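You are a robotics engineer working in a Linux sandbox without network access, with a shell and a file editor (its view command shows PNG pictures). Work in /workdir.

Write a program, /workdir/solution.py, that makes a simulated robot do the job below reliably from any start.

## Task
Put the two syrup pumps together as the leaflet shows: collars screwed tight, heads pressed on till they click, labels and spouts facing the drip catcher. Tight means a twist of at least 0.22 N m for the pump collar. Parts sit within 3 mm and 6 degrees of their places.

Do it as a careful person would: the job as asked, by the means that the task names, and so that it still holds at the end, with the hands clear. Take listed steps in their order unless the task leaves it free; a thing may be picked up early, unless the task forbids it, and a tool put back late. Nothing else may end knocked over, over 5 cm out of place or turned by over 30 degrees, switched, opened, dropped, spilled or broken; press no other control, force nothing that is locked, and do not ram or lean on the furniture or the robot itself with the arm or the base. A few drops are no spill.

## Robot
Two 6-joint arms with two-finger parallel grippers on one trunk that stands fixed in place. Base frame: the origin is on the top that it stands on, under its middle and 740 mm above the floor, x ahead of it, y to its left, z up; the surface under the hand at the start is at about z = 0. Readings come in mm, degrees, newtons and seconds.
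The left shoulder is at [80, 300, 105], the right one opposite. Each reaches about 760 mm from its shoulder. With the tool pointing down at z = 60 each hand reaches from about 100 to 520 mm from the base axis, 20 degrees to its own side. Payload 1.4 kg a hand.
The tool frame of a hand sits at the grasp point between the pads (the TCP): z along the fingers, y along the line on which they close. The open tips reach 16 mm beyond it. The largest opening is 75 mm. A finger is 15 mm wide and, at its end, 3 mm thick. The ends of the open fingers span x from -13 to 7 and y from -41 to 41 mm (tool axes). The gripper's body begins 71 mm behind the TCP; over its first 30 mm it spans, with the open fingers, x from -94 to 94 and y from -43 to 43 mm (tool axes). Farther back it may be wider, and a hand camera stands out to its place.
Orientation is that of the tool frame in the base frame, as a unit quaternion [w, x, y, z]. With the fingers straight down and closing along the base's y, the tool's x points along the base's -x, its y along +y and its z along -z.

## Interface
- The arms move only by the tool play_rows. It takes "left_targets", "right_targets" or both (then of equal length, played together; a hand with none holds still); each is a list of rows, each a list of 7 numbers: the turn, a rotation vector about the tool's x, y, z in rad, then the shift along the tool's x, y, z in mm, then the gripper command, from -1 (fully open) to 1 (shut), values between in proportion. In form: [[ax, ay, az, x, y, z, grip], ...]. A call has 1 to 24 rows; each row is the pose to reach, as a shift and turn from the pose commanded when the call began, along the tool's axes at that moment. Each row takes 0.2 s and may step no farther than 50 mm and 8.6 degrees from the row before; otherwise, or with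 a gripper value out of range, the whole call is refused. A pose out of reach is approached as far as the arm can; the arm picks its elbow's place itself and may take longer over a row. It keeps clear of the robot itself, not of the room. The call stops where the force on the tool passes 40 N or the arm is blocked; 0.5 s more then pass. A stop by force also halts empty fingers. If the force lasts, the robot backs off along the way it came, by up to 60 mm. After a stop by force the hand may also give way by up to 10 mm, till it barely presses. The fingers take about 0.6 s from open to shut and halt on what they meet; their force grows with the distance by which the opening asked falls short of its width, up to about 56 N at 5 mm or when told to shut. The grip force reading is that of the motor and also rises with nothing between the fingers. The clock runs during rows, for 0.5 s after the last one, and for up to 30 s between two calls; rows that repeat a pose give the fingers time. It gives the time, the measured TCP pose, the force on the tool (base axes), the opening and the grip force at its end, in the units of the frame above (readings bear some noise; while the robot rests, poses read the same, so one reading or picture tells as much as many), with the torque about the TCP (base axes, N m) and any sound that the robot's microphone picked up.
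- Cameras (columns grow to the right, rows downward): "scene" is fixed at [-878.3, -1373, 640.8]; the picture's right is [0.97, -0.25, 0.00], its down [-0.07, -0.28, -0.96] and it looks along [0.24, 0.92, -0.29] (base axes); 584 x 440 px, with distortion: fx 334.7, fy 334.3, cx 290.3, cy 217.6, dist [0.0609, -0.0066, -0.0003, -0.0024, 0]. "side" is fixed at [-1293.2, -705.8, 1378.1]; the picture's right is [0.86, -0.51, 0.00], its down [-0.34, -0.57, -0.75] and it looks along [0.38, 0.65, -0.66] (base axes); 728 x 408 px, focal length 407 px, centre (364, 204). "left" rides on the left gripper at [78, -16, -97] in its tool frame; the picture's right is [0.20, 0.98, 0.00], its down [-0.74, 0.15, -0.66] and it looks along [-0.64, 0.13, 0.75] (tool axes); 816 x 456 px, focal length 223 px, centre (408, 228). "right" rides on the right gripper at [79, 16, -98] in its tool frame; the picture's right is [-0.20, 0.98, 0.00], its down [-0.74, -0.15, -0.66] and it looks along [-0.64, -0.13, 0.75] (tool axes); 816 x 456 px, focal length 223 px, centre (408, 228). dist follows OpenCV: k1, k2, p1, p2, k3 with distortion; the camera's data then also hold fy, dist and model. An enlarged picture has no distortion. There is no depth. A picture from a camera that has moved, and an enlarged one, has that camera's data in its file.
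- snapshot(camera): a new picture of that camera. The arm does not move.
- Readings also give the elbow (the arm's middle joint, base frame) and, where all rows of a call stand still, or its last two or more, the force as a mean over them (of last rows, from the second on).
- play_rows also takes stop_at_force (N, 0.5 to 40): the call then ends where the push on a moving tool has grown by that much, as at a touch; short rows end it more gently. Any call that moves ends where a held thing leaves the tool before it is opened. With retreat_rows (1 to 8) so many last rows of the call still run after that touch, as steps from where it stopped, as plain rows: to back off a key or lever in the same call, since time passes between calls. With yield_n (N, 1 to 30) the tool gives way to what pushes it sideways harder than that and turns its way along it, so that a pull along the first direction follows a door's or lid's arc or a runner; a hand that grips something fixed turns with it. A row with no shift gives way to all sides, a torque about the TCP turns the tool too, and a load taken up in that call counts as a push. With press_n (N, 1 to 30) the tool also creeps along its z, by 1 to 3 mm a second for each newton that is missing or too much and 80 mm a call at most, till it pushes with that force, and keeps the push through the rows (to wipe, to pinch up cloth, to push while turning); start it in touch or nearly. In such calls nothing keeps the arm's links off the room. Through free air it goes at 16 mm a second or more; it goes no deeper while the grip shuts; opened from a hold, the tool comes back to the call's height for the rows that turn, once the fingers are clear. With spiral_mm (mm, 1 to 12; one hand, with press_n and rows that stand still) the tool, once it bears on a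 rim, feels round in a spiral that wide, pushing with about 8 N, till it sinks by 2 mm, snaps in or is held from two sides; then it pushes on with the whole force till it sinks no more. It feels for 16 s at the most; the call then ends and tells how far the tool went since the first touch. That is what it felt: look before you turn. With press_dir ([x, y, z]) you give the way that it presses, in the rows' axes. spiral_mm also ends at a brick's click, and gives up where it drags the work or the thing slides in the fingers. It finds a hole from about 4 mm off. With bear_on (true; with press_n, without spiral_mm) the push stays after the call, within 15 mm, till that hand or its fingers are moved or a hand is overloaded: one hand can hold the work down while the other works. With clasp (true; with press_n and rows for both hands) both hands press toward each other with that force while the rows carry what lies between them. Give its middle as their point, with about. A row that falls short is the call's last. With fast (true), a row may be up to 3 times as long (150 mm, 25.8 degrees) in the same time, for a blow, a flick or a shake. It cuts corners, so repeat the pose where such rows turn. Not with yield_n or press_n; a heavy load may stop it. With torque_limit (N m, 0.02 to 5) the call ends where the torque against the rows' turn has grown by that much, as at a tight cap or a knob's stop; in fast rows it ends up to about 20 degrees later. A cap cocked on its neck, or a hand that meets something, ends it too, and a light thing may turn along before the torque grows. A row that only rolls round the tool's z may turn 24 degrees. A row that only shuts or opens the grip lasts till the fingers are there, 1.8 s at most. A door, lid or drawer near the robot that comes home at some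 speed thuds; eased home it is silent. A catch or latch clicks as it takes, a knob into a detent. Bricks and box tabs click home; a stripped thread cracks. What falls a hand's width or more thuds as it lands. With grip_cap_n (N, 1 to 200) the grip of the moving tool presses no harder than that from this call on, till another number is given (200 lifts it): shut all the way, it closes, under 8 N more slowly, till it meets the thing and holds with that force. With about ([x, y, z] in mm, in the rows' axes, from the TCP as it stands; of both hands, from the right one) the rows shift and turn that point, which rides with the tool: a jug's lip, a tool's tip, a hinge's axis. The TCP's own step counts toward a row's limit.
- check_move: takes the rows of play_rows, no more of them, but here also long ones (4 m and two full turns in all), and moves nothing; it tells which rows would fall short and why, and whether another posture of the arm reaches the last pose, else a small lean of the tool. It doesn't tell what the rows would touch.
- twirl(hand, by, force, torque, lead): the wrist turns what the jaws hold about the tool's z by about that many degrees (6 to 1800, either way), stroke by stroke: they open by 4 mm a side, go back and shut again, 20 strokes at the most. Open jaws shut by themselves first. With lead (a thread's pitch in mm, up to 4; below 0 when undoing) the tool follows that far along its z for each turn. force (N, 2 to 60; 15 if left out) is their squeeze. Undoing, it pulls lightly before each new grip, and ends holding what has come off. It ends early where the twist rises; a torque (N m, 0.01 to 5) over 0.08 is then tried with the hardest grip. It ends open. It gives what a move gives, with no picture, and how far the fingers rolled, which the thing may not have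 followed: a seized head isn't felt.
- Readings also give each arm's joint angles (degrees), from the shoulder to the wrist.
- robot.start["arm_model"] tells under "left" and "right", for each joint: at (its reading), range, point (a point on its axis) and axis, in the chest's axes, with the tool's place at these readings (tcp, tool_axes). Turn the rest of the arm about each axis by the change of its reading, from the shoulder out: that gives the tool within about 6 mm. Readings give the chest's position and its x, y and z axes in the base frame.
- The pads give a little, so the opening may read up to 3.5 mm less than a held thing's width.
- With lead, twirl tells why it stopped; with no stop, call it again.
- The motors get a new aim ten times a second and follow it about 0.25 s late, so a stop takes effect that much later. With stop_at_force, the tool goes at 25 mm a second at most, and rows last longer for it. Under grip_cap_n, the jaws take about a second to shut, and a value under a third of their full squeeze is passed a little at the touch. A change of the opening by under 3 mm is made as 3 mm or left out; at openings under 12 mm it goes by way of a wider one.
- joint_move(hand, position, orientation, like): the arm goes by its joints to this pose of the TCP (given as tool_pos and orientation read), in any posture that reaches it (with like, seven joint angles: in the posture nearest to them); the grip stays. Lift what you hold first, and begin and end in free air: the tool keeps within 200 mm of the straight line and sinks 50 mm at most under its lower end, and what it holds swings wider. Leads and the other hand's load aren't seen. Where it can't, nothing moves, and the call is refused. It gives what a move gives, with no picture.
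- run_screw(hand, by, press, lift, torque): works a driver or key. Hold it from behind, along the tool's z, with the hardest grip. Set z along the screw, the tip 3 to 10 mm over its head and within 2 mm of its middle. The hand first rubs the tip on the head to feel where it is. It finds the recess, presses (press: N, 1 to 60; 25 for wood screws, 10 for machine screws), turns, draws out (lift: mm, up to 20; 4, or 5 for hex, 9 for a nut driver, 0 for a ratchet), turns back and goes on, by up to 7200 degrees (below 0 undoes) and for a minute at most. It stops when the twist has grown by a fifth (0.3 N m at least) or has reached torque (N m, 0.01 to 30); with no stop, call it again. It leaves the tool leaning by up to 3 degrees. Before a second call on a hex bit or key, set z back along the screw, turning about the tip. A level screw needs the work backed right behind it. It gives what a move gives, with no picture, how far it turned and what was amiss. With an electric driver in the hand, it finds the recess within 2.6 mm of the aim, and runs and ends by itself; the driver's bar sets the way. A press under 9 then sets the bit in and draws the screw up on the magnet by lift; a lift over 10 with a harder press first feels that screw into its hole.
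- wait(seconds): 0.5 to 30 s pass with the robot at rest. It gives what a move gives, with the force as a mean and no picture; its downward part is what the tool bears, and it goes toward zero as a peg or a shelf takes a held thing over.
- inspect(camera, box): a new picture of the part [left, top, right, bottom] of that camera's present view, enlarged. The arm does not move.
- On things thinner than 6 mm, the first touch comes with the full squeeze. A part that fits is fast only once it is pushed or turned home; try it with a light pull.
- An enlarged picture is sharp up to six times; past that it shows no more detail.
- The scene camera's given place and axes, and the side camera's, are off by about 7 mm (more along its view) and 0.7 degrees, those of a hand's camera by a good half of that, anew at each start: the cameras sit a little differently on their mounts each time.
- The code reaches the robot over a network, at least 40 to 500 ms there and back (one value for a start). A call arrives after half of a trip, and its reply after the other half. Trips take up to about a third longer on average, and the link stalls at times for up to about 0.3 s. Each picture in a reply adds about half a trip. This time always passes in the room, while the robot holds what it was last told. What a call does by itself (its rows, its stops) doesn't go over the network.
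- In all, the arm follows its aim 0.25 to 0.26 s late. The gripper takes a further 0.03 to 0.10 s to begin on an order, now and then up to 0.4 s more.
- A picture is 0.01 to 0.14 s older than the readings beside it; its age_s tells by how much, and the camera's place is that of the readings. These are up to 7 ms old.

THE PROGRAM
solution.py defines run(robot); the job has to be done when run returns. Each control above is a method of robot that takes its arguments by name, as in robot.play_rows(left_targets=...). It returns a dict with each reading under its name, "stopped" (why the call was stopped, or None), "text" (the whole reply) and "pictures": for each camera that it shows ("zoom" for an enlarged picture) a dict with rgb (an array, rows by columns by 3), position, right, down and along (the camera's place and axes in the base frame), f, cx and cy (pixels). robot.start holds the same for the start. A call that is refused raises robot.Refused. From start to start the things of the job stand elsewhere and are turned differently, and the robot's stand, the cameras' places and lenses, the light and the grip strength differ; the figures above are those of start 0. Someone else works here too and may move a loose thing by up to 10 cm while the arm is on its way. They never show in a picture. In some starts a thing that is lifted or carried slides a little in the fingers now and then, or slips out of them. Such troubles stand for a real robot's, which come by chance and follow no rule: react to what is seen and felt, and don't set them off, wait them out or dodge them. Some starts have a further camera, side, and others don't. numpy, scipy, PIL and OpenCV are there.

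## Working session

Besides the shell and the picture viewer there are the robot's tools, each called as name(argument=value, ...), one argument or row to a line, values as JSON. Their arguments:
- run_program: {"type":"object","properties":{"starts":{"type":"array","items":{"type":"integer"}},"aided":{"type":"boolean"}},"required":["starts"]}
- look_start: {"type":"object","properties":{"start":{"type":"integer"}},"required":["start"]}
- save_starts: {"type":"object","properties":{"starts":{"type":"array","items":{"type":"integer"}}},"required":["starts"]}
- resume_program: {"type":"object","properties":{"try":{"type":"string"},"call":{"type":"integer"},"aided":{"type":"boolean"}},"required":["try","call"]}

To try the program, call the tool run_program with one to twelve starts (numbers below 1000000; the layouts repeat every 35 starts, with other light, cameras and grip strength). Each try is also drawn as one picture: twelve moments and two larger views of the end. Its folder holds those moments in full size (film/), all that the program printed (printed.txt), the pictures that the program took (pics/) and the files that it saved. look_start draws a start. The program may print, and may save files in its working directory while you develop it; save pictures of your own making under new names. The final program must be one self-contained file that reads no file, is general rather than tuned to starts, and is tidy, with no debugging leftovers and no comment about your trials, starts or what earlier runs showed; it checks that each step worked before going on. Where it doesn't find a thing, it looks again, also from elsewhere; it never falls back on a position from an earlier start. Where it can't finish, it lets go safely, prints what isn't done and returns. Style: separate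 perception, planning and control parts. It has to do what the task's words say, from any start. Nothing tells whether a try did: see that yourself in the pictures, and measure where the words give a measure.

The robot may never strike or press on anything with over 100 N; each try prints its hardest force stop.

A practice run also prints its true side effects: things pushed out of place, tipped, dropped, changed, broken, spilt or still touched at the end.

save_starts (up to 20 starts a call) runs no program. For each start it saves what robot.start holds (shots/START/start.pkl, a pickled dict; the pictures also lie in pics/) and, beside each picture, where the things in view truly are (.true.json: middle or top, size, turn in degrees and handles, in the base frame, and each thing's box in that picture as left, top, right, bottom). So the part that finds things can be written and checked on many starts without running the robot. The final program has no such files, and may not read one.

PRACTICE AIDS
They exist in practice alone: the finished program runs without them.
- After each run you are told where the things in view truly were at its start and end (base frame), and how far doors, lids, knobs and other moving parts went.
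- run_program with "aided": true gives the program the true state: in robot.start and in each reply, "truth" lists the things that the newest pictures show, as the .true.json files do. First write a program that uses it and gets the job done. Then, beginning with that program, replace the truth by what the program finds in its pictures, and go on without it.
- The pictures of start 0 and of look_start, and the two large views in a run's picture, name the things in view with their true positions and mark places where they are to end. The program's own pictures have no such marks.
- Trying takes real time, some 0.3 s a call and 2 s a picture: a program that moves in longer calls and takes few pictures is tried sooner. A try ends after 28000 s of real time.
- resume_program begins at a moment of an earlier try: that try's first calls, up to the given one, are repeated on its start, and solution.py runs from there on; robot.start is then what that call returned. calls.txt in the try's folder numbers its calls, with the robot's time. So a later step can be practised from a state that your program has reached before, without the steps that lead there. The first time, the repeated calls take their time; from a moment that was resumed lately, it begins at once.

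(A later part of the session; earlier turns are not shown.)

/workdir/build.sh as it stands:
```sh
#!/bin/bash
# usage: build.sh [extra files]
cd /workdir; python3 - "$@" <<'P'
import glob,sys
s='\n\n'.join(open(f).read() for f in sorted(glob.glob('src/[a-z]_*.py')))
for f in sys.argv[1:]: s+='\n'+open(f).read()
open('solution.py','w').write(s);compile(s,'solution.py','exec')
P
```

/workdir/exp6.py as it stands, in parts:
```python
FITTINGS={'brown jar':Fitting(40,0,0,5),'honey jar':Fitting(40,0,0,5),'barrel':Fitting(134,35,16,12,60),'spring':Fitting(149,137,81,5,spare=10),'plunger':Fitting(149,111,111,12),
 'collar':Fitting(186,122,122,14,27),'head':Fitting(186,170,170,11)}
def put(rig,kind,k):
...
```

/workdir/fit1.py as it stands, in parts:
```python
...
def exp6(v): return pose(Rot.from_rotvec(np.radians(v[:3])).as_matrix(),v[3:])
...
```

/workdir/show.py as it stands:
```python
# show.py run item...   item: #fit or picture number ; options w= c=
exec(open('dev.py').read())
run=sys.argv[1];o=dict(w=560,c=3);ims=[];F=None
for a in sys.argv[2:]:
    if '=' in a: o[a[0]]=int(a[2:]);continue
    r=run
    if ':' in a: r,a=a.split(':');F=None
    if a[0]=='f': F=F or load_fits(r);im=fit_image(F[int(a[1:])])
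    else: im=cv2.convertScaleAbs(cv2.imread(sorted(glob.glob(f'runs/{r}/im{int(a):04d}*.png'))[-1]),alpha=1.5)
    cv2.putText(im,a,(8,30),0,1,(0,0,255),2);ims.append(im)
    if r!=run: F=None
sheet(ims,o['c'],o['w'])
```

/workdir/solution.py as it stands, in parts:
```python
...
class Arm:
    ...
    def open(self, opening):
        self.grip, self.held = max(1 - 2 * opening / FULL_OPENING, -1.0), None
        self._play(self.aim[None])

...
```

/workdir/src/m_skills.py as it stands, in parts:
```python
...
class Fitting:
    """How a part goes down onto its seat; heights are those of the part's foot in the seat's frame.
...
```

run_program(
  starts=[0,1,4,8],
  aided=true,
)

```text
start 0: the program ran to its end; ended at 1499 s after 1216 calls; force stops 0; side effects: syrup head0 is still touched; picture: runs/016_start0/film.png
truly, at the start (base frame, mm): syrup stand middle [319.0, 16.0, 24.0], turned -95.0 degrees; drip catcher middle [195.0, 30.0, 9.0], turned -90.0 degrees; brown sugar jar middle [358.0, 180.0, 67.0], turned 85.0 degrees; pump barrel middle [145.0, 167.0, 11.0], turned -90.0 degrees; pump spring middle [339.0, 267.0, 15.0], turned 7.0 degrees; honey jar middle [545.0, -31.0, 67.0], turned -38.0 degrees; pump barrel middle [187.0, -313.0, 11.0], turned 109.0 degrees; pump plunger middle [290.0, -187.0, 46.0], turned -83.0 degrees; pump collar middle [30.0, 138.0, 16.0], turned 128.0 degrees; pump head middle [270.0, 194.0, 14.0], turned -111.0 degrees; pump collar middle [127.0, 34.0, 16.0], turned -169.0 degrees; pump head middle [404.0, -179.0, 14.0], turned 84.0 degrees; leaflet middle [532.0, 250.0, 133.0], turned -89.0 degrees; parts drainer middle [294.0, -215.0, 24.0], turned -83.0 degrees; parts drainer middle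 [235.0, 313.0, 24.0], turned -84.0 degrees; rice box cover middle [363.0, -500.0, 18.0], turned -90.0 degrees
truly, at the end (base frame, mm): syrup stand middle [319.0, 16.0, 24.0], turned -95.0 degrees; drip catcher middle [289.0, 20.0, 17.0], turned -95.0 degrees; brown sugar jar middle [352.0, 59.0, 75.0], turned -95.0 degrees; pump barrel middle [352.0, 59.0, 91.0], turned 145.0 degrees; pump plunger middle [350.0, 60.0, 173.0], turned -159.0 degrees; honey jar middle [345.0, -33.0, 75.0], turned -95.0 degrees; pump barrel middle [345.0, -33.0, 91.0], turned 92.0 degrees; pump plunger middle [344.0, -33.0, 160.0], turned -104.0 degrees; pump collar middle [345.0, -33.0, 152.0], turned -54.0 degrees; pump head middle [326.0, 64.0, 219.0], turned -95.0 degrees; pump collar middle [351.0, 59.0, 147.0], turned 139.0 degrees; pump head middle [404.0, -179.0, 14.0], turned 84.0 degrees; leaflet middle [532.0, 250.0, 133.0], turned -89.0 degrees; parts drainer middle [235.0, 312.0, 24.0], turned -84.0 degrees; parts drainer middle [294.0, -215.0, 24.0], turned -83.0 degrees; long divider middle [231.0, -500.0, 24.0], turned -90.0 degrees
head0 Setback("the head doesn't go in")

start 1: the program ran to its end; ended at 394 s after 244 calls; force stops 0; side effects: syrup jar honey is still touched; picture: runs/016_start1/film.png
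truly, at the start (base frame, mm): syrup stand middle [500.0, -159.0, 24.0], turned 9.0 degrees; drip catcher middle [287.0, -76.0, 9.0], turned 170.0 degrees; brown sugar jar middle [173.0, 96.0, 67.0], turned -126.0 degrees; pump barrel middle [347.0, 237.0, 14.0], turned 91.0 degrees; pump spring middle [364.0, 24.0, 15.0], turned 170.0 degrees; pump plunger middle [307.0, 218.0, 46.0], turned -85.0 degrees; honey jar middle [483.0, -324.0, 67.0], turned 110.0 degrees; pump barrel middle [188.0, -190.0, 11.0], turned -50.0 degrees; pump spring middle [370.0, -222.0, 15.0], turned -3.0 degrees; pump collar middle [402.0, 312.0, 16.0], turned 72.0 degrees; pump head middle [205.0, 360.0, 14.0], turned 173.0 degrees; pump collar middle [366.0, -309.0, 16.0], turned -176.0 degrees; pump head middle [399.0, 115.0, 14.0], turned 40.0 degrees; parts drainer middle [295.0, -270.0, 24.0], turned -90.0 degrees; parts drainer middle [305.0, 246.0, 24.0], turned -85.0 degrees; leaflet middle [561.0, 181.0, 133.0], turned -86.0 degrees
truly, at the end (base frame, mm): syrup stand middle [500.0, -159.0, 24.0], turned 9.0 degrees; drip catcher middle [506.0, -189.0, 17.0], turned -171.0 degrees; brown sugar jar middle [451.0, -137.0, 75.0], turned 9.0 degrees; pump barrel middle [347.0, 237.0, 14.0], turned 91.0 degrees; pump plunger middle [307.0, 218.0, 46.0], turned -85.0 degrees; honey jar middle [537.0, -120.0, 124.0], turned 10.0 degrees; pump barrel middle [188.0, -190.0, 11.0], turned -50.0 degrees; pump spring middle [370.0, -222.0, 15.0], turned -3.0 degrees; pump plunger middle [295.0, -242.0, 46.0], turned -90.0 degrees; pump collar middle [402.0, 312.0, 16.0], turned 72.0 degrees; pump head middle [205.0, 360.0, 14.0], turned 173.0 degrees; pump collar middle [366.0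, -309.0, 16.0], turned -176.0 degrees; pump head middle [399.0, 115.0, 14.0], turned 40.0 degrees; leaflet middle [561.0, 181.0, 133.0], turned -86.0 degrees; parts drainer middle [295.0, -270.0, 24.0], turned -90.0 degrees; tea strainer middle [790.0, 37.0, 20.0], turned -180.0 degrees
honey Mislaid("the stand isn't where it was")

start 4: the program ran to its end; ended at 1669 s after 1336 calls; force stops 0; side effects: syrup head0 is still touched; picture: runs/016_start4/film.png
truly, at the start (base frame, mm): syrup stand middle [395.0, 391.0, 24.0], turned -102.0 degrees; drip catcher middle [262.0, 420.0, 9.0], turned -88.0 degrees; brown sugar jar middle [448.0, 537.0, 67.0], turned 93.0 degrees; pump barrel middle [144.0, 504.0, 11.0], turned 30.0 degrees; pump spring middle [437.0, 649.0, 15.0], turned -42.0 degrees; pump plunger middle [363.0, 590.0, 46.0], turned -90.0 degrees; honey jar middle [570.0, 303.0, 67.0], turned 114.0 degrees; pump barrel middle [113.0, 2.0, 11.0], turned -38.0 degrees; pump plunger middle [306.0, 162.0, 46.0], turned -91.0 degrees; pump collar middle [225.0, 691.0, 16.0], turned -104.0 degrees; pump head middle [292.0, 733.0, 14.0], turned -12.0 degrees; pump collar middle [485.0, 69.0, 16.0], turned 72.0 degrees; pump head middle [181.0, 207.0, 14.0], turned -9.0 degrees; lacquer rice box middle [375.0, -435.0, 25.0], turned -90.0 degrees; rice box cover middle [413.0, -150.0, 18.0], turned -90.0 degrees; long divider middle [281.0, -150.0, 24.0], turned -90.0 degrees
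truly, at the end (base frame, mm): syrup stand middle [395.0, 391.0, 24.0], turned -102.0 degrees; drip catcher middle [366.0, 397.0, 17.0], turned -102.0 degrees; brown sugar jar middle [435.0, 430.0, 75.0], turned -103.0 degrees; pump barrel middle [435.0, 431.0, 91.0], turned 123.0 degrees; pump plunger middle [433.0, 429.0, 174.0], turned -125.0 degrees; honey jar middle [415.0, 340.0, 75.0], turned -104.0 degrees; pump barrel middle [414.0, 340.0, 90.0], turned 101.0 degrees; pump plunger middle [415.0, 340.0, 159.0], turned -95.0 degrees; pump collar middle [435.0, 430.0, 146.0], turned -62.0 degrees; pump head middle [410.0, 433.0, 221.0], turned -102.0 degrees; pump collar middle [415.0, 340.0, 146.0], turned -146.0 degrees; pump head middle [181.0, 207.0, 14.0], turned -9.0 degrees; leaflet middle [609.0, 588.0, 133.0], turned -89.0 degrees; parts drainer middle [363.0, 618.0, 24.0], turned -90.0 degrees; parts drainer middle [305.0, 135.0, 24.0], turned -91.0 degrees; tea strainer middle [790.0, 437.0, 20.0], turned -180.0 degrees
head0 Setback("the head doesn't go in")

start 8: the program ran to its end; ended at 305 s after 172 calls; force stops 0; side effects: none; picture: runs/016_start8/film.png
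truly, at the start (base frame, mm): syrup stand middle [391.0, 204.0, 24.0], turned -96.0 degrees; drip catcher middle [234.0, 172.0, 9.0], turned 70.0 degrees; brown sugar jar middle [389.0, 465.0, 67.0], turned -141.0 degrees; pump barrel middle [175.0, 494.0, 19.0], turned 118.0 degrees; pump spring middle [378.0, 379.0, 15.0], turned 140.0 degrees; pump plunger middle [225.0, 411.0, 46.0], turned -75.0 degrees; honey jar middle [492.0, 2.0, 67.0], turned 104.0 degrees; pump barrel middle [341.0, -139.0, 15.0], turned -45.0 degrees; pump spring middle [410.0, 45.0, 15.0], turned -160.0 degrees; pump collar middle [394.0, 563.0, 16.0], turned -20.0 degrees; pump head middle [472.0, 501.0, 14.0], turned -11.0 degrees; pump collar middle [545.0, -148.0, 16.0], turned 92.0 degrees; pump head middle [116.0, 33.0, 14.0], turned 116.0 degrees; rice box cover middle [413.0, -350.0, 18.0], turned -90.0 degrees; parts drainer middle [218.0, 438.0, 24.0], turned -75.0 degrees; long divider middle [281.0, -350.0, 24.0], turned -90.0 degrees
truly, at the end (base frame, mm): syrup stand middle [391.0, 204.0, 24.0], turned -96.0 degrees; drip catcher middle [361.0, 207.0, 17.0], turned -96.0 degrees; brown sugar jar middle [426.0, 246.0, 75.0], turned -97.0 degrees; pump barrel middle [175.0, 494.0, 19.0], turned 118.0 degrees; pump spring middle [378.0, 379.0, 15.0], turned 140.0 degrees; pump plunger middle [225.0, 411.0, 46.0], turned -75.0 degrees; honey jar middle [358.0, -15.0, 34.0], turned 112.0 degrees; pump barrel middle [389.0, -160.0, 11.0], turned 124.0 degrees; pump spring middle [409.0, 46.0, 15.0], turned -161.0 degrees; pump collar middle [394.0, 563.0, 16.0], turned -20.0 degrees; pump head middle [472.0, 501.0, 14.0], turned -11.0 degrees; pump collar middle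 [545.0, -148.0, 16.0], turned 92.0 degrees; pump head middle [116.0, 33.0, 14.0], turned 116.0 degrees; parts drainer middle [286.0, -71.0, 24.0], turned -87.0 degrees; long divider middle [281.0, -350.0, 24.0], turned -90.0 degrees; rice box cover middle [413.0, -350.0, 18.0], turned -90.0 degrees
honey Mislaid('the honey jar slipped out of the fingers')
```

```bash
cd /workdir && cut -c1-125 runs/016_start4/notes.txt | sed -n '/CHECKPOINT barrel1/,/CHECKPOINT collaron0/p' | grep -v "lower\| held " | sed 's/ at \[.*//' | cut -d' ' -f1,3- ; cut -c1-125 runs/016_start4/notes.txt | sed -n '/CHECKPOINT collaron0/,/CHECKPOINT collar0/p' | cut -d' ' -f1,3- | awk '!/turn/ || NR%2==0' | tail -62
```

```text
435 CHECKPOINT barrel1
435 move spring left tilt 30 final True
438 #54 measure spring s0.68 n165 d[ 0.1  0.2 -0.   0.7  0.7 -0.7]
442 #55 measure spring s0.67 n167 d[-0.  -0.1  0.   0.1 -0.4 -0.8]
449 gripped 13.3 of 14.0 miss 1.4
454 #58 measure brown jar s0.71 n119 d[ 0.  -0.   0.1  0.4 -0.3 -0.8]
455 #59 measure barrel s0.86 n121 d[ 0.  -0.2  0.  -0.4 -0.2  0.2]
455 top of barrel [ -0.7  -0.3 149.4]
461 #61 measure brown jar s0.73 n128 d[ 0.2 -0.1 -0.  -0.   0.5  0.2]
462 #62 measure barrel s0.85 n121 d[ 0.  -0.3  0.  -0.4 -0.2  0. ]
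462 top of barrel [ -0.7  -0.2 149.4]
464 over spring [  0.1   0.2  -0.1   0.4  -0.5 155.6]
471 in spring [ -0.1   0.   -0.   -0.2   0.8 135.5]
476 CHECKPOINT spring0
476 move spring left tilt 30 final True
479 #63 measure spring s0.71 n169 d[ 0.1 -0.2 -0.   0.4  1.   1.2]
482 #64 measure spring s0.68 n170 d[-0.1 -0.   0.  -0.1 -0.1 -0.4]
489 gripped 13.3 of 14.0 miss 0.9
494 #67 measure honey jar s0.65 n92 d[-0.1 -0.1  0.1  0.3  0.3 -0. ]
495 #68 measure barrel s0.86 n123 d[ 0.1 -0.2  0.  -0.4 -0.2 -0.1]
495 top of barrel [ -0.7  -0.3 149.4]
503 #70 measure honey jar s0.66 n94 d[ 0.  -0.   0.2  0.4 -0.1 -0.2]
504 #71 measure barrel s0.86 n122 d[ 0.1 -0.3  0.  -0.5 -0.2  0. ]
504 top of barrel [ -0.8  -0.3 149.4]
509 over spring [ -0.   -0.2   0.2  -0.2  -0.1 156.6]
516 in spring [  0.2   0.4  -0.2  -0.    0.3 136.3]
521 CHECKPOINT spring1
521 move plunger left tilt 30 final True
524 #72 measure plunger s0.78 n220 d[ 0.2 -0.  -0.   1.1  0.4 -0.8]
527 #73 measure plunger s0.76 n219 d[ 0.   0.   0.  -0.1  0.3 -0. ]
529 gripped 7.0 of 8.0 miss 0.8
534 #76 measure brown jar s0.65 n119 d[-0.2  0.1 -0.2  0.3  0.1 -0.4]
535 #77 measure barrel s0.84 n118 d[-0.2 -0.4  0.  -0.6  0.1  0.3]
535 top of barrel [ -1.    0.3 149.7]
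542 #79 measure brown jar s0.67 n119 d[-0.   0.1  0.1 -0.1  0.3 -0.1]
543 #80 measure barrel s0.84 n118 d[-0.1 -0.4  0.  -0.6  0.1 -0. ]
543 top of barrel [ -1.    0.2 149.7]
549 over plunger [  0.   -0.2  -0.1   0.6  -0.6 157.8]
568 in plunger [  0.9  -1.9   0.    3.8   1.9 114. ]
574 #81 measure plunger s0.62 n132 d[-0.2  0.4 -0.   0.8  1.5  0.4]
574 rests plunger [ -0.2   0.4  -0.    0.5   1.4 114.4]
574 CHECKPOINT plunger0
574 move plunger left tilt 30 final True
577 #82 measure plunger s0.75 n224 d[-0.  -0.5 -0.   1.2  0.3 -0.1]
580 #83 measure plunger s0.75 n223 d[-0.   0.1 -0.   0.2 -0.1 -0.1]
587 gripped 7.0 of 8.0 miss 0.8
592 #86 measure honey jar s0.63 n149 d[-0.   0.3  0.7 -0.5 -0.8  0.2]
593 #87 measure barrel s0.84 n124 d[-0.  -0.2  0.  -0.5 -0.2 -0.4]
593 top of barrel [ -0.8  -0.2 149.1]
601 #89 measure honey jar s0.64 n120 d[-0.   0.  -0.3 -0.   0.5 -0.3]
602 #90 measure barrel s0.83 n118 d[ 0.1 -0.3  0.  -0.6 -0.2  0.1]
602 top of barrel [ -0.9  -0.3 149.2]
608 over plunger [ -0.1   0.1  -0.1  -0.   -1.3 153.7]
625 in plunger [  0.2  -1.9   0.1   2.5   0.6 113. ]
631 #91 measure plunger s0.78 n131 d[-0.1  0.2  0.   0.8  0.   1.3]
631 rests plunger [ -0.1   0.2   0.    0.6  -0.  114.3]
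631 CHECKPOINT plunger1
631 move collar left tilt 30 final True
634 #92 measure collar s0.88 n187 d[ 0.   0.1 -0.  -0.1  0.4 -0.6]
637 #93 measure collar s0.90 n183 d[-0.   0.1 -0.   0.4  0.1  0. ]
643 gripped 41.3 of 42.0 miss 0.7
648 #96 measure brown jar s0.67 n130 d[-0.1  0.2  0.4 -0.3 -0.7  0.7]
649 #97 measure barrel s0.82 n118 d[-0.2 -0.   0.  -0.   0.3 -0.2]
649 top of barrel [ -0.1   0.5 149.5]
650 #98 measure plunger s0.71 n122 d[-0.1  0.1  0.   0.2  0.7 -0.6]
650 top of plunger [  0.2   0.8 188.8]
658 #100 measure brown jar s0.66 n137 d[-0.1  0.1  0.1  0.2  0.1  0.1]
659 #101 measure barrel s0.83 n117 d[-0.2 -0.   0.  -0.1  0.2  0.1]
659 top of barrel [ -0.1   0.5 149.6]
660 #102 measure plunger s0.77 n103 d[-0.1 -0.3  0.   0.3  0.7 -0.3]
660 top of plunger [  0.1   0.8 188.5]
664 over collar [ -0.2  -0.1   0.1  -0.   -0.5 192.4]
691 in collar [  0.3  -1.9  -0.4   3.6  -0.9 128.7]
697 #103 measure collar s0.84 n176 d[-0.1 -0.1 -0.   0.1 -0.4  0.3]
697 rests collar [ -0.1  -0.1  -0.    0.1  -0.5 129. ]
697 CHECKPOINT collaron0
697 stroke left tilt 40 angle 102
700 #104 measure collar s0.78 n161 d[ 0.1  0.1  0.  -0.2  1.   0.1] at [444.5 432.5 137.1]
704 gripped 41.0 of 42.0 miss 1.4
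706   turn 12 got 11.2 strain [-0.  -0.6 -2.5] twist 0.18 T 0.07 
708   turn 24 got 23.3 strain [-0.2 -0.5 -2.1] twist 0.16 T 0.05 
710   turn 36 got 35.3 strain [-0.4 -0.5 -2.2] twist 0.15 T 0.04 
712   turn 48 got 47.3 strain [-0.4 -0.4 -2.3] twist 0.14 T 0.07 
714   turn 60 got 59.6 strain [-0.6 -0.1 -2.4] twist 0.07 T 0.10 
716   turn 72 got 71.5 strain [-0.6 -0.2 -2.3] twist 0.12 T 0.05 
718   turn 84 got 83.4 strain [-0.5 -0.1 -2.4] twist 0.15 T 0.05 
720   turn 96 got 95.5 strain [-0.5  0.  -2.2] twist 0.13 T 0.08 
725 #105 measure collar s0.83 n112 d[ 0.2  0.  -0.  -0.3 -0.8 -0.9] at [444.2 431.8 136.2]
728 gripped 40.8 of 42.0 miss 0.6
729   turn 108 got 6.1 strain [ 0.1 -0.  -3. ] twist 0.03 T 0.01 
731   turn 120 got 17.4 strain [ 0.2 -0.2 -2.8] twist 0.16 T 0.07 
733   turn 132 got 29.6 strain [ 0.3 -0.2 -2.7] twist 0.11 T 0.05 
735   turn 144 got 41.7 strain [ 0.3 -0.2 -2.5] twist 0.08 T 0.06 
737   turn 156 got 53.3 strain [ 0.1 -0.2 -2.7] twist 0.13 T 0.08 
739   turn 168 got 65.4 strain [ 0.  -0.1 -3.1] twist 0.11 T 0.07 
741   turn 180 got 77.4 strain [-0.1 -0.2 -2.8] twist 0.14 T 0.08 
743   turn 192 got 89.7 strain [-0.  -0.1 -2.5] twist 0.05 T 0.10 
745   turn 204 got 101.3 strain [-0.1 -0.2 -2.6] twist 0.20 T 0.08 
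749 #106 measure collar s0.83 n113 d[ 0.  -0.  -0.  -0.   0.2 -1.2] at [444.2 431.9 135. ]
754 gripped 41.3 of 42.0 miss 0.7
756   turn 216 got 11.4 strain [-0.3 -0.7 -1.9] twist 0.23 T 0.11 
758   turn 228 got 23.9 strain [-0.5 -0.5 -1.7] twist 0.07 T 0.08 
760   turn 240 got 35.5 strain [-0.7 -0.5 -1.6] twist 0.14 T 0.10 
762   turn 252 got 47.4 strain [-0.9 -0.6 -1.5] twist 0.18 T 0.08 
764   turn 264 got 59.5 strain [-0.8 -0.4 -1.6] twist 0.15 T 0.14 
766   turn 276 got 71.5 strain [-0.8 -0.5 -1.7] twist 0.17 T 0.06 
768   turn 288 got 83.4 strain [-0.7 -0.3 -1.5] twist 0.21 T 0.05 
770   turn 300 got 95.5 strain [-0.8 -0.2 -1.7] twist 0.22 T 0.10 
775 #107 measure collar s0.83 n113 d[-0.1  0.  -0.  -0.1 -0.1 -1.1] at [444.1 431.8 133.9]
778 gripped 40.4 of 42.0 miss 1.4
779   turn 312 got 5.8 strain [ 0.3 -0.4 -2.2] twist 0.11 T 0.08 
781   turn 324 got 17.8 strain [ 0.3 -0.2 -2.9] twist 0.05 T 0.11 
783   turn 336 got 29.4 strain [ 0.2 -0.3 -2.6] twist 0.16 T 0.09 
785   turn 348 got 41.6 strain [ 0.  -0.  -2.6] twist 0.08 T 0.05 
787   turn 360 got 53.0 strain [ 0.1 -0.4 -2.6] twist 0.22 T 0.05 
789   turn 372 got 65.3 strain [-0.  -0.2 -3.1] twist 0.14 T 0.06 
791   turn 384 got 77.1 strain [-0.1 -0.2 -2.9] twist 0.22 T 0.03 
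793   turn 396 got 89.3 strain [-0.2 -0.3 -2.5] twist 0.21 T 0.08 
795   turn 408 got 101.7 strain [-0.2 -0.1 -2.7] twist 0.11 T 0.05 
799 #108 measure collar s0.82 n115 d[ 0.  -0.   0.   0.2  0.1 -1.2] at [444.3 431.9 132.7]
803 gripped 41.1 of 42.0 miss 0.8
805   turn 420 got 11.6 strain [ 0.4  0.  -3.3] twist 0.16 T 0.07 
807   turn 432 got 23.6 strain [ 0.3 -0.  -3.1] twist 0.13 T 0.13 
809   turn 444 got 35.5 strain [ 0.4 -0.  -2.9] twist 0.11 T 0.06 
811   turn 456 got 47.6 strain [ 0.3 -0.1 -3.2] twist 0.10 T 0.08 
813   turn 468 got 59.2 strain [ 0.2 -0.2 -2.9] twist 0.16 T 0.05 
815   turn 480 got 71.5 strain [ 0.2 -0.2 -3.1] twist 0.12 T 0.07 
817   turn 492 got 83.3 strain [-0.1 -0.3 -3. ] twist 0.21 T 0.06 
819   turn 504 got 95.4 strain [-0.  -0.2 -2.9] twist 0.20 T 0.06 
824 #109 measure collar s0.81 n115 d[-0.1  0.  -0.  -0.5 -0.1 -1.4] at [443.9 431.8 131.3]
828 gripped 41.2 of 42.0 miss 0.6
829   turn 516 got 5.8 strain [ 0.2 -0.2 -2.8] twist 0.10 T 0.02 
831   turn 528 got 17.4 strain [ 0.3 -0.1 -2.6] twist 0.15 T 0.06 
833   turn 540 got 29.3 strain [ 0.2 -0.3 -2.8] twist 0.17 T 0.08 
835   turn 552 got 39.9 strain [ 0.  -0.4 -2.7] twist 0.43 T 0.34 
839 #110 measure collar s0.86 n172 d[-0.  -0.1 -0.   0.4 -0.   0.1] at [444.2 431.7 131.4]
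839 tight at 123.3
839 CHECKPOINT collar0
```

View /workdir/runs/016_start4/film.png

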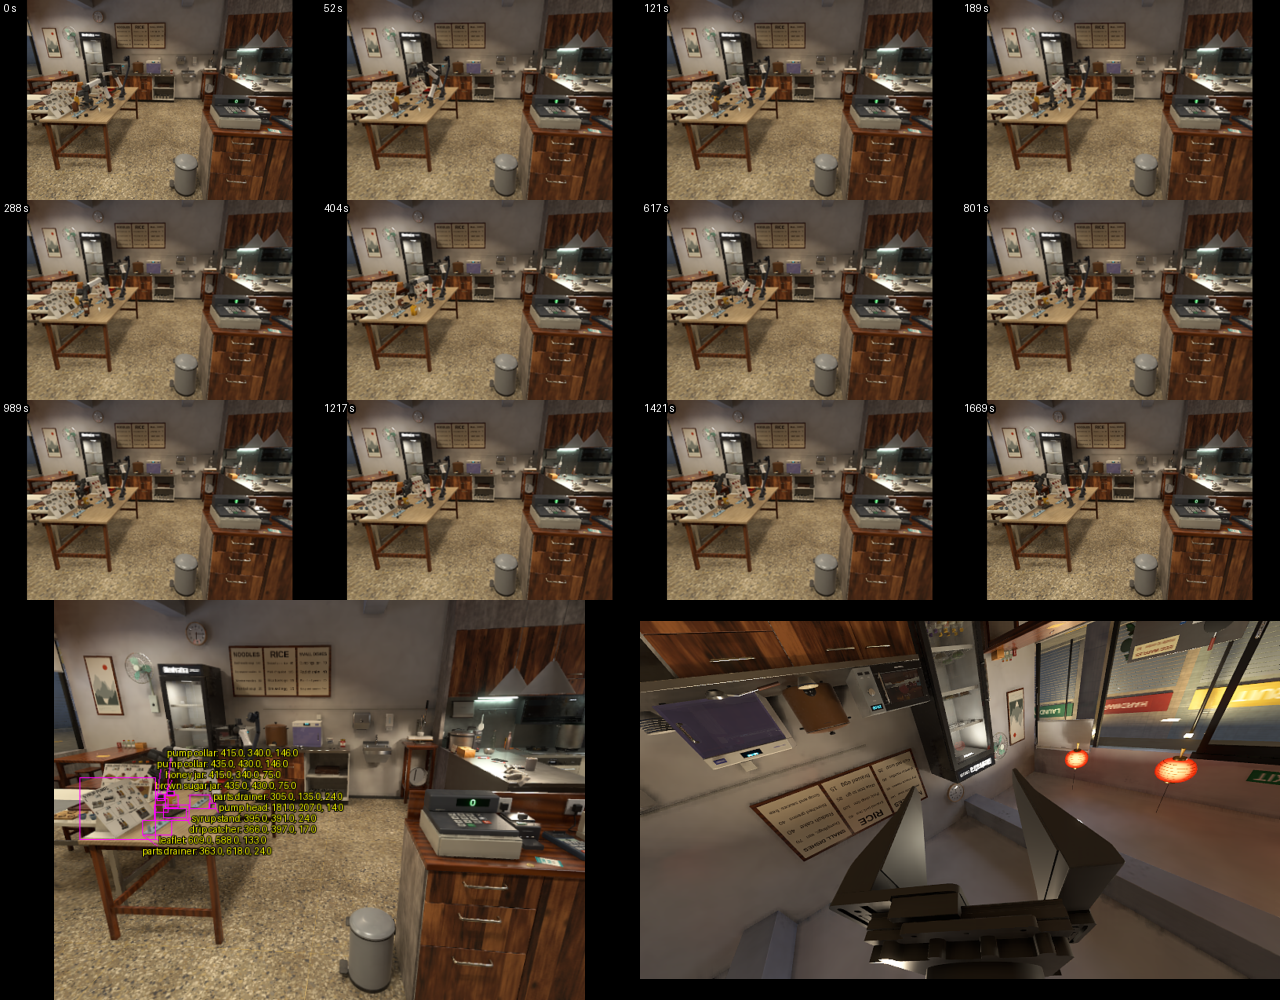

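```bash
cd /workdir && cut -c1-125 runs/016_start4/notes.txt | sed -n '/CHECKPOINT collar1/,$p' | sed 's/ at \[.*//' | cut -d' ' -f1,3- | sed -n '12,52p'; grep -h SOUND runs/016_start*/notes.txt | head; for s in 0 4; do grep -B3 "measure collar.*\|stroke" runs/016_start$s/notes.txt | grep -v "lower\|--" | tail -0; grep -B5 "tight at" runs/016_start$s/notes.txt | cut -c1-100; done
```

```text
1060 top of plunger [ -0.    0.8 189.8]
1067 #137 held head s0.82 n160 d[-0.   0.1  0.1 -0.  -0.1  0.2]
1068 #138 measure brown jar s0.77 n77 d[ 0.1 -0.  -0.2  0.5 -0.1 -0. ]
1069 #139 measure collar s0.82 n187 d[ 0.1 -0.2  0.  -0.5 -0.2 -0. ]
1069 top of collar [ -0.6  -0.2 154.9]
1070 #140 measure plunger s0.62 n109 d[-0.2  0.1  0.   0.   0.7 -0.2]
1070 top of plunger [  0.1   0.8 189.6]
1075 over head [ -0.    0.4   0.2  -0.7   1.8 193. ]
1075   lower left 26.0 asked 26.0 side [-0.5  1.8] strain [ 0.  -0.   0.4]
1076   lower left 23.2 asked 23.0 side [0.1 2.2] strain [0.2 0.  0.8]
1077   lower left 20.2 asked 20.0 side [-0.1  1.8] strain [0.1 0.1 0.8]
1078   lower left 19.6 asked 17.0 side [0.5 1.3] strain [0.3 0.2 0.2]
1079   lower left 19.1 asked 14.0 side [ 1. -0.] strain [ 0.1  0.1 -1.2]
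1080   lower left 18.9 asked 11.0 side [ 1.4 -0.1] strain [ 0.5  0.2 -1.9]
1081   lower left 18.5 asked 8.0 side [ 1.6 -0.3] strain [ 0.8  0.4 -2.7]
1082   lower left 18.2 asked 5.0 side [1.9 0.1] strain [ 1.1  0.4 -3.2]
1083   lower left 17.9 asked 2.0 side [2.2 0. ] strain [ 1.5  0.5 -3.9]
1084   lower left 17.2 asked 17.2 side [ 6.3 -0.4] strain [ 0.4  0.4 -3.5]
1085   lower left 18.0 asked 14.2 side [ 2.3 -1.2] strain [-0.2  0.2 -0.6]
1086   lower left 17.6 asked 11.2 side [ 2.7 -0.7] strain [ 0.3  0.2 -1. ]
1087   lower left 17.6 asked 8.2 side [ 3.6 -0.7] strain [ 0.4  0.3 -1.8]
1088   lower left 17.5 asked 5.2 side [ 3.8 -0.4] strain [ 0.7  0.3 -2.6]
1089   lower left 17.1 asked 2.2 side [ 4.8 -0. ] strain [ 0.8  0.3 -3.4]
1090   lower left 16.8 asked -0.8 side [5.5 0.1] strain [ 1.2  0.4 -3.8]
1091   lower left 16.5 asked -3.8 side [5.7 0. ] strain [ 1.3  0.4 -4.9]
1092   lower left 16.6 asked -6.8 side [6.6 0.2] strain [ 1.5  0.5 -5.9]
1092 blocked head [  1.4  -4.6  -0.    8.8   0.8 184.2]
1095 #141 held head s0.82 n160 d[-0.1  0.1  0.1  0.2  0.2  0.2]
1096 #142 measure brown jar s0.77 n78 d[ 0.  -0.   1.6 -0.8  1.9 -0.2]
1097 #143 measure collar s0.83 n190 d[ 0.  -0.3  0.  -0.6 -0.2  0.1]
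1097 top of collar [ -0.6  -0.2 155. ]
1098 #144 measure plunger s0.50 n121 d[ 2.   1.1  0.   0.6 -0.3  3.6]
1098 #145 measure plunger s0.63 n113 d[2.1 2.2 0.  1.7 0.2 5.2]
1098 top of plunger [  3.1  -1.2 194.7]
1104 #146 held head s0.83 n160 d[ 0.1 -0.1  0.1 -0.2 -0.1 -0.3]
1105 #147 measure brown jar s0.76 n77 d[-0.   0.  -0.1  0.4 -1.   0.2]
1106 #148 measure collar s0.84 n191 d[ 0.  -0.4  0.  -0.6 -0.2  0. ]
1106 top of collar [ -0.7  -0.2 155. ]
1107 #149 measure plunger s0.58 n113 d[ 1.6  0.9  0.   0.4  0.2 -0.1]
1107 #150 measure plunger s0.61 n113 d[ 1.6  1.4  0.   1.4  0.7 -1. ]
1107 top of plunger [  1.   -0.8 194.6]
827 t1066 gripped 40.5 of 42.0 miss 1.2
828 t1067   turn 546 got 5.6 strain [ 0.3 -0.2 -3.2] twist 0.26 T 0.13 
829 t1068   turn 552 got 11.2 strain [-0.3  0.1 -3. ] twist 0.31 T 0.26 
830 t1070   turn 558 got 16.2 strain [-1.   0.2 -2.7] twist 0.59 T 0.54 
834 t1074 #113 measure collar s0.84 n167 d[-0.3  0.6  0.   0.3  0.6 -0.5] at [350.5  52.1 132.8]
834 t1074 tight at 124.4
--
907 t1165 #126 measure collar s0.82 n169 d[-0.1  0.3 -0.   0.9 -2.5 -2.1] at [340.9 -40.7 136.9]
914 t1176 gripped 41.5 of 42.0 miss 0.3
915 t1177   turn 6 got 6.4 strain [ 1.2  3.  -5.3] twist 0.21 T 0.03 
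916 t1178   turn 12 got 11.9 strain [ 1.5  3.3 -5.3] twist 0.42 T 0.05 
920 t1182 #127 measure collar s0.81 n172 d[-0.1 -0.   0.  -0.8 -0.8  0.6] at [340.1 -41.5 137.5]
920 t1182 tight at 129.0
832 t1095   turn 534 got 23.0 strain [ 0.2 -0.3 -3.1] twist 0.24 T 0.08 
833 t1096   turn 540 got 29.3 strain [ 0.2 -0.3 -2.8] twist 0.17 T 0.08 
834 t1097   turn 546 got 35.2 strain [ 0.2 -0.3 -2.7] twist 0.18 T 0.09 
835 t1098   turn 552 got 39.9 strain [ 0.  -0.4 -2.7] twist 0.43 T 0.34 
839 t1103 #110 measure collar s0.86 n172 d[-0.  -0.1 -0.   0.4 -0.   0.1] at [444.2 431.7 131.4]
839 t1103 tight at 123.3
--
1037 t1345 gripped 40.3 of 42.0 miss 0.8
1038 t1347   turn 546 got 5.8 strain [-0.3 -0.9 -1.9] twist 0.10 T 0.11 
1039 t1348   turn 552 got 11.0 strain [-0.8 -1.  -1.6] twist 0.29 T 0.42 
1040 t1349   turn 558 got 15.7 strain [-1.7 -1.6 -1.7] twist 0.66 T 0.72 
1044 t1354 #129 measure collar s0.86 n166 d[-1.1  0.4  0.   0.1 -0.1 -0.4] at [424.2 341.6 131.5]
1044 t1354 tight at 123.4
```

```bash
cd /workdir && cat > res.sh <<'E'
#!/bin/bash
# usage: res.sh run checkpoint [exp file]  -> builds solution.py that resumes there; prints the call number
cd /workdir; python3 - "$1" "$2" <<'P'
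import sys,pickle,base64
b=open(f'runs/{sys.argv[1]}/state_{sys.argv[2]}.pkl','rb').read();open('/tmp/state.py','w').write('STATE=%r\n'%base64.b64encode(b).decode());print('call',pickle.loads(b)['n'])
P
./build.sh devlog.py /tmp/state.py ${3:-exp6.py}
E
chmod +x res.sh; sed -n '1,3p;1043,1047p' runs/016_start4/calls.txt | cut -c1-100; grep "CHECKPOINT collar1" runs/016_start4/notes.txt; python3 show.py 016_start4 f137 f140 1093 f145 w=680 c=2
```

```text
1 3.7 s play_rows
2 5.6 s play_rows
3 9.1 s play_rows
1043 1353.7 s play_rows
1044 1353.8 s inspect
1045 1356.1 s play_rows
1046 1360.8 s play_rows
1047 1360.9 s inspect
1044 t1354 CHECKPOINT collar1
```

View /workdir/pics/a.png

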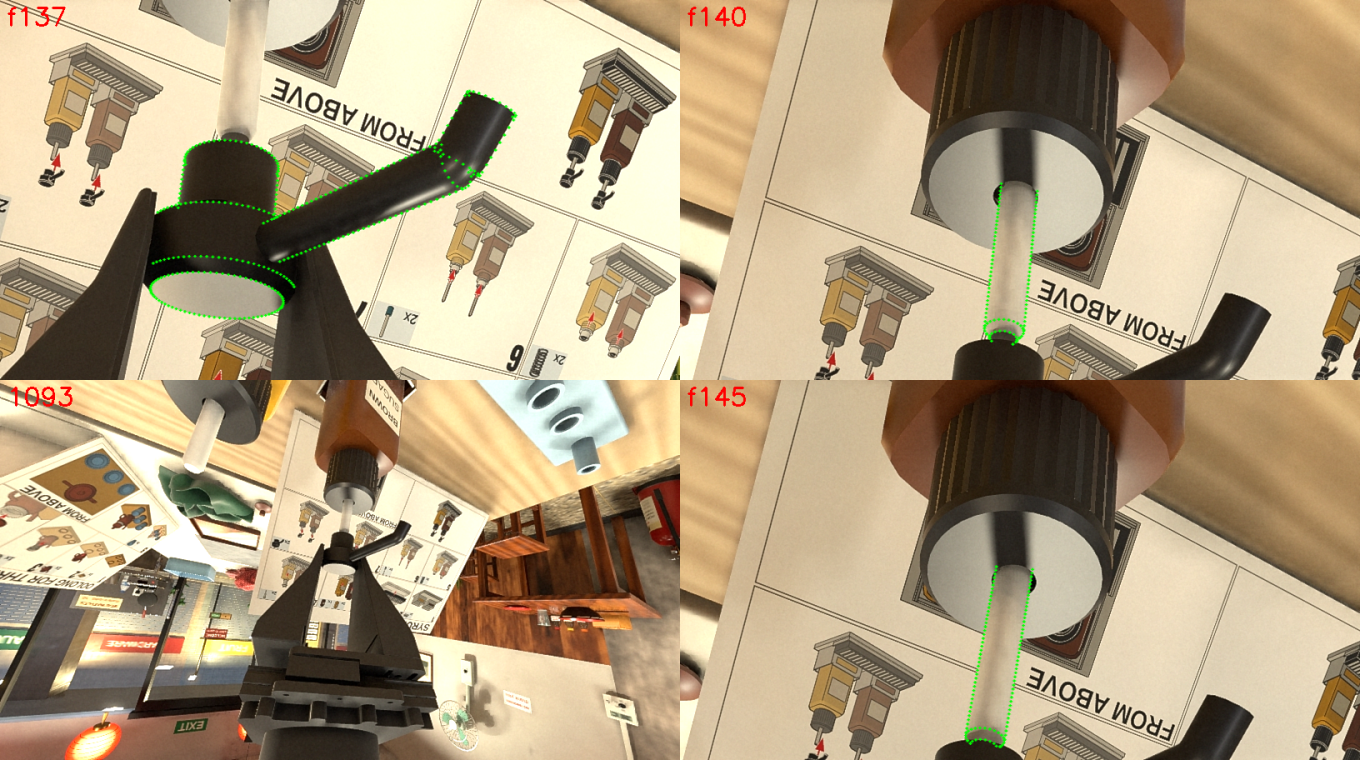

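```bash
cd /workdir && python3 - <<'E'
p='exp6.py';s=open(p).read()
s=s.replace("'plunger':Fitting(149,111,111,12)","'plunger':Fitting(149,114,114,12)").replace("Fitting(186,122,122,14,27),'head':Fitting(186,170,170,11)","Fitting(189,129,129,5,27),'head':Fitting(189,185,185,2,push=2.5)")
open(p,'w').write(s)
E
./res.sh 016_start4 collar1
```

```text
call 1044
```

resume_program(
  try="016_start4",
  call=1044,
  aided=true,
)

```text
start 4: the program ran to its end; ended at 1531 s after 146 calls; force stops 0; side effects: none; picture: runs/017_start4/film.png
truly, at the start (base frame, mm): syrup stand middle [395.0, 391.0, 24.0], turned -102.0 degrees; drip catcher middle [262.0, 420.0, 9.0], turned -88.0 degrees; brown sugar jar middle [448.0, 537.0, 67.0], turned 93.0 degrees; pump barrel middle [144.0, 504.0, 11.0], turned 30.0 degrees; pump spring middle [437.0, 649.0, 15.0], turned -42.0 degrees; pump plunger middle [363.0, 590.0, 46.0], turned -90.0 degrees; honey jar middle [570.0, 303.0, 67.0], turned 114.0 degrees; pump barrel middle [113.0, 2.0, 11.0], turned -38.0 degrees; pump plunger middle [306.0, 162.0, 46.0], turned -91.0 degrees; pump collar middle [225.0, 691.0, 16.0], turned -104.0 degrees; pump head middle [292.0, 733.0, 14.0], turned -12.0 degrees; pump collar middle [485.0, 69.0, 16.0], turned 72.0 degrees; pump head middle [181.0, 207.0, 14.0], turned -9.0 degrees; lacquer rice box middle [375.0, -435.0, 25.0], turned -90.0 degrees; rice box cover middle [413.0, -150.0, 18.0], turned -90.0 degrees; long divider middle [281.0, -150.0, 24.0], turned -90.0 degrees
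truly, at the end (base frame, mm): syrup stand middle [395.0, 391.0, 24.0], turned -102.0 degrees; drip catcher middle [366.0, 397.0, 17.0], turned -102.0 degrees; brown sugar jar middle [435.0, 430.0, 75.0], turned -103.0 degrees; pump barrel middle [435.0, 431.0, 90.0], turned 123.0 degrees; pump plunger middle [435.0, 431.0, 159.0], turned -129.0 degrees; honey jar middle [415.0, 340.0, 75.0], turned -103.0 degrees; pump barrel middle [415.0, 340.0, 90.0], turned 102.0 degrees; pump plunger middle [414.0, 340.0, 159.0], turned -94.0 degrees; pump collar middle [435.0, 430.0, 146.0], turned -62.0 degrees; pump head middle [413.0, 435.0, 198.0], turned -100.0 degrees; pump collar middle [415.0, 340.0, 146.0], turned -145.0 degrees; pump head middle [392.0, 345.0, 197.0], turned -102.0 degrees; parts drainer middle [305.0, 135.0, 24.0], turned -91.0 degrees; parts drainer middle [363.0, 618.0, 24.0], turned -90.0 degrees; leaflet middle [609.0, 588.0, 133.0], turned -89.0 degrees
```

```bash
cd /workdir && cut -c1-150 runs/017_start4/notes.txt | grep -v "measure\| held \|top of" | cut -d' ' -f1,3- ; grep "measure head" runs/017_start4/notes.txt | cut -c1-120
```

```text
1044 move head left tilt 40 final True
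1057 gripped 26.9 of 28.0 miss 1.4
1079 over head [ -0.1  -0.1   0.1  -0.1  -0.5 195.9]
1079   lower left 13.9 asked 13.9 side [-0.2 -0.5] strain [-0.3 -0.   0.6]
1080   lower left 10.7 asked 10.9 side [ 0.2 -0.6] strain [-0.3 -0.1  0.7]
1081   lower left 7.2 asked 7.9 side [ 0.3 -0.8] strain [-0.4 -0.1  0.9]
1082   lower left 5.2 asked 4.9 side [ 0.2 -1.2] strain [-0.2 -0.   0.5]
1083   lower left 4.7 asked 1.9 side [1.4 0.1] strain [-0.1  0.1  0.2]
1084   lower left 4.4 asked -1.1 side [ 1.6 -0.1] strain [ 0.2  0.3 -0.7]
1085   lower left 4.0 asked -4.1 side [2.6 0.6] strain [ 0.3  0.3 -1.2]
1086   lower left 3.7 asked -7.1 side [3.3 0.7] strain [ 0.5  0.4 -1.9]
1087   lower left 3.2 asked -10.1 side [4.  1.2] strain [ 0.6  0.5 -2.6]
1087 in head [  0.8  -2.5  -0.1   5.2   1.5 185.5]
1089   press 4 moved [-0.2  0.6 -0.2 -1.9 -1.2 -0.8] strain [ 0.2  0.2 -3.5] F [-2.0, -0.3, 3.0] 
1090   press 7 moved [-0.3  1.1 -0.3 -2.7 -1.5 -2.6] strain [ 0.4  0.2 -6.2] F [0.4, 0.6, 6.8] 
1091   press 10 moved [-0.1  0.9 -0.2 -3.1 -1.3 -4.3] strain [ 0.4  0.2 -9.5] F [-1.1, -0.3, 8.4] 
1092   press 13 moved [-0.   0.9 -0.5 -3.2 -1.6 -5.9] strain [  0.5   0.2 -12.6] F [-1.2, -0.4, 13.6] 
1093   press 16 moved [ 0.1  1.3 -0.3 -4.5 -1.5 -7.4] strain [  0.9   0.2 -15.8] F [-1.3, -0.4, 15.5] 
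1094   press 19 moved [ -0.2   2.   -0.5  -5.   -2.5 -12.8] strain [  0.4  -0.  -17.8] F [0.3, -0.4, 19.3] 
1095 SOUND heard: snap
1095   press 22 moved [ -0.3   1.9  -0.6  -4.7  -3.1 -18.6] strain [  0.5   0.1 -20.7] F [-0.3, -1.2, 21.6] 
1096   press 25 moved [ -0.1   1.6  -0.5  -5.3  -3.1 -19.6] strain [  1.6   0.5 -25.1] F [-1.5, -0.9, 25.3] 
1097   press 28 moved [  0.    1.5  -0.6  -5.5  -3.  -20.4] strain [  1.6   0.5 -28.3] F [-1.8, -1.0, 27.6] 
1098   press 31 moved [  0.    1.5  -0.5  -5.9  -2.7 -20.8] strain [  1.7   0.5 -31.5] F [-0.4, -0.5, 32.0] 
1099   press 34 moved [  0.2   1.5  -0.5  -5.4  -2.5 -23.1] strain [  1.2   0.2 -33.9] F [-1.5, -0.9, 31.7] 
1099 click False
1105 rests head [  0.    0.    0.    0.    0.  162.3]
1105 CHECKPOINT head0
1105 move head left tilt 0 final False
1116 gripped 26.9 of 28.0 miss 0.6
1122   lower left 17.4 asked 17.4 side [-0.4  1.3] strain [-0.1 -0.1 -1.2]
1123   lower left 13.7 asked 14.4 side [ 1.1 -1.4] strain [-0.1  0.  -0.6]
1124   lower left 9.8 asked 11.4 side [ 0.9 -1.9] strain [-0.1  0.  -0. ]
1125   lower left 8.2 asked 8.4 side [ 0.5 -2. ] strain [-0.  -0.  -1.1]
1126   lower left 8.1 asked 5.4 side [ 0.5 -1.7] strain [ 0.1 -0.2 -3.6]
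1127   lower left 8.0 asked 2.4 side [ 0.8 -1.8] strain [ 0.2 -0.3 -6.1]
1127 set down left 8.0
1131 move head left tilt 40 final True
1143 gripped 27.0 of 28.0 miss 0.8
1164 over head [  0.1   0.   -0.1  -0.3  -0.3 195.5]
1164   lower left 13.6 asked 13.6 side [-0.3 -0.3] strain [-0.5  0.   1.2]
1165   lower left 12.3 asked 10.6 side [-0.2 -1. ] strain [-0.   0.1  0.6]
1166   lower left 8.5 asked 7.6 side [-0.5 -0.9] strain [-0.2  0.1  0.8]
1167   lower left 5.5 asked 4.6 side [-0.6 -0.9] strain [-0.1  0.1  0.9]
1168   lower left 4.9 asked 1.6 side [ 0.7 -0.7] strain [-0.1  0.1  0.4]
1169   lower left 4.0 asked -1.4 side [2.8 0.2] strain [-0.2  0.   0.4]
1170   lower left 3.7 asked -4.4 side [ 2.7 -0.3] strain [ 0.2  0.  -0.9]
1171   lower left 3.3 asked -7.4 side [ 2.5 -0.3] strain [ 0.6 -0.1 -1.9]
1172   lower left 3.0 asked -10.4 side [ 3.8 -0.3] strain [ 0.7 -0.  -2.5]
1172 in head [  0.3  -2.7  -0.4   5.1  -0.2 185.3]
1174   press 4 moved [ 0.2  0.1  0.  -1.4  0.3 -0.8] strain [-0.4 -0.  -3. ] F [-0.5, -0.5, 3.2] 
1175   press 7 moved [ 0.1  0.6  0.2 -3.   0.3 -3. ] strain [-0.1 -0.1 -6. ] F [1.3, 0.2, 7.8] 
1176   press 10 moved [ 0.1  0.6 -0.  -3.   1.  -4.1] strain [ 0.2 -0.1 -9.2] F [-1.5, -1.3, 8.7] 
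1177   press 13 moved [ 0.1  0.8  0.4 -4.1  1.7 -5.8] strain [  0.2  -0.1 -12.2] F [0.0, 0.8, 11.1] 
1178   press 16 moved [ 0.2  1.   0.5 -4.5  1.6 -7.8] strain [  0.5  -0.3 -15.3] F [-0.5, 0.7, 16.0] 
1179 SOUND heard: snap
1179   press 19 moved [  0.2   1.8   0.3  -5.2   1.5 -14.1] strain [ -0.2  -0.4 -17. ] F [1.6, 0.4, 18.3] 
1180   press 22 moved [  0.3   1.6   0.4  -6.1   1.7 -17.6] strain [  0.8  -0.3 -20.8] F [-1.5, -0.1, 19.0] 
1181   press 25 moved [  0.5   1.6   0.4  -5.7   2.  -18.2] strain [  1.4  -0.5 -24.4] F [0.8, 0.3, 26.2] 
1182   press 28 moved [  0.5   1.2   0.4  -5.6   2.1 -18.7] strain [  1.4  -0.6 -27.7] F [-3.1, -0.7, 26.7] 
1183   press 31 moved [  0.7   1.2   0.4  -5.9   1.9 -19.1] strain [  1.3  -0.7 -30.7] F [-1.0, -0.4, 30.3] 
1184   press 34 moved [  0.6   1.1   0.4  -6.    1.8 -19.9] strain [  1.3  -0.7 -33.8] F [-2.7, -0.4, 32.6] 
1184 click False
1190 rests head [  0.    0.    0.    0.    0.  165.3]
1190 CHECKPOINT head1
1047 t1361 #0 measure head s0.83 n188 d[-0.1 -0.3 -0.1  0.5  0.4 -0.3] at [306.5 758.   -0.6]
1050 t1364 #1 measure head s0.82 n186 d[-0.1 -0.2  0.1 -0.2 -0.2  0.2] at [306.3 757.9  -0.4]
1105 t1429 #11 measure head s0.26 n187 d[ 0.5 -0.7 -1.2 -0.4  0.4  5.8] at [444.1 432.5 175.6]
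1105 t1429 #12 measure head s0.35 n185 d[ 1.8 -1.8  2.1  0.6  5.6  3.9] at [445.6 439.2 174.2]
1108 t1434 #13 measure head s0.80 n182 d[ 0.1 -0.3 -0.1  0.8  0.3 -0.5] at [192.9 230.7   0.1]
1111 t1437 #14 measure head s0.79 n185 d[ 0.1 -0.4 -0.   0.6 -0.3  0.3] at [193.6 230.5   0.5]
1131 t1462 #17 measure head s0.84 n181 d[ 0.  -0.  -0.4  0.4 -2.7 -0.2] at [178.8 483.1  -0.2]
1134 t1466 #18 measure head s0.86 n190 d[ 0.   0.   0.   0.  -0.1  1. ] at [178.8 483.    0.8]
1137 t1468 #19 measure head s0.85 n186 d[-0.   0.  -0.  -0.  -0.1  0.1] at [178.8 482.9   0.9]
1190 t1531 #29 measure head s0.32 n188 d[ 0.7 -0.7 -1.3 -0.3  0.4  0.8] at [424.5 341.4 174.2]
1190 t1531 #30 measure head s0.33 n188 d[-0.1 -1.  -1.   0.7  0.5  3.1] at [425.5 341.4 176.6]
```

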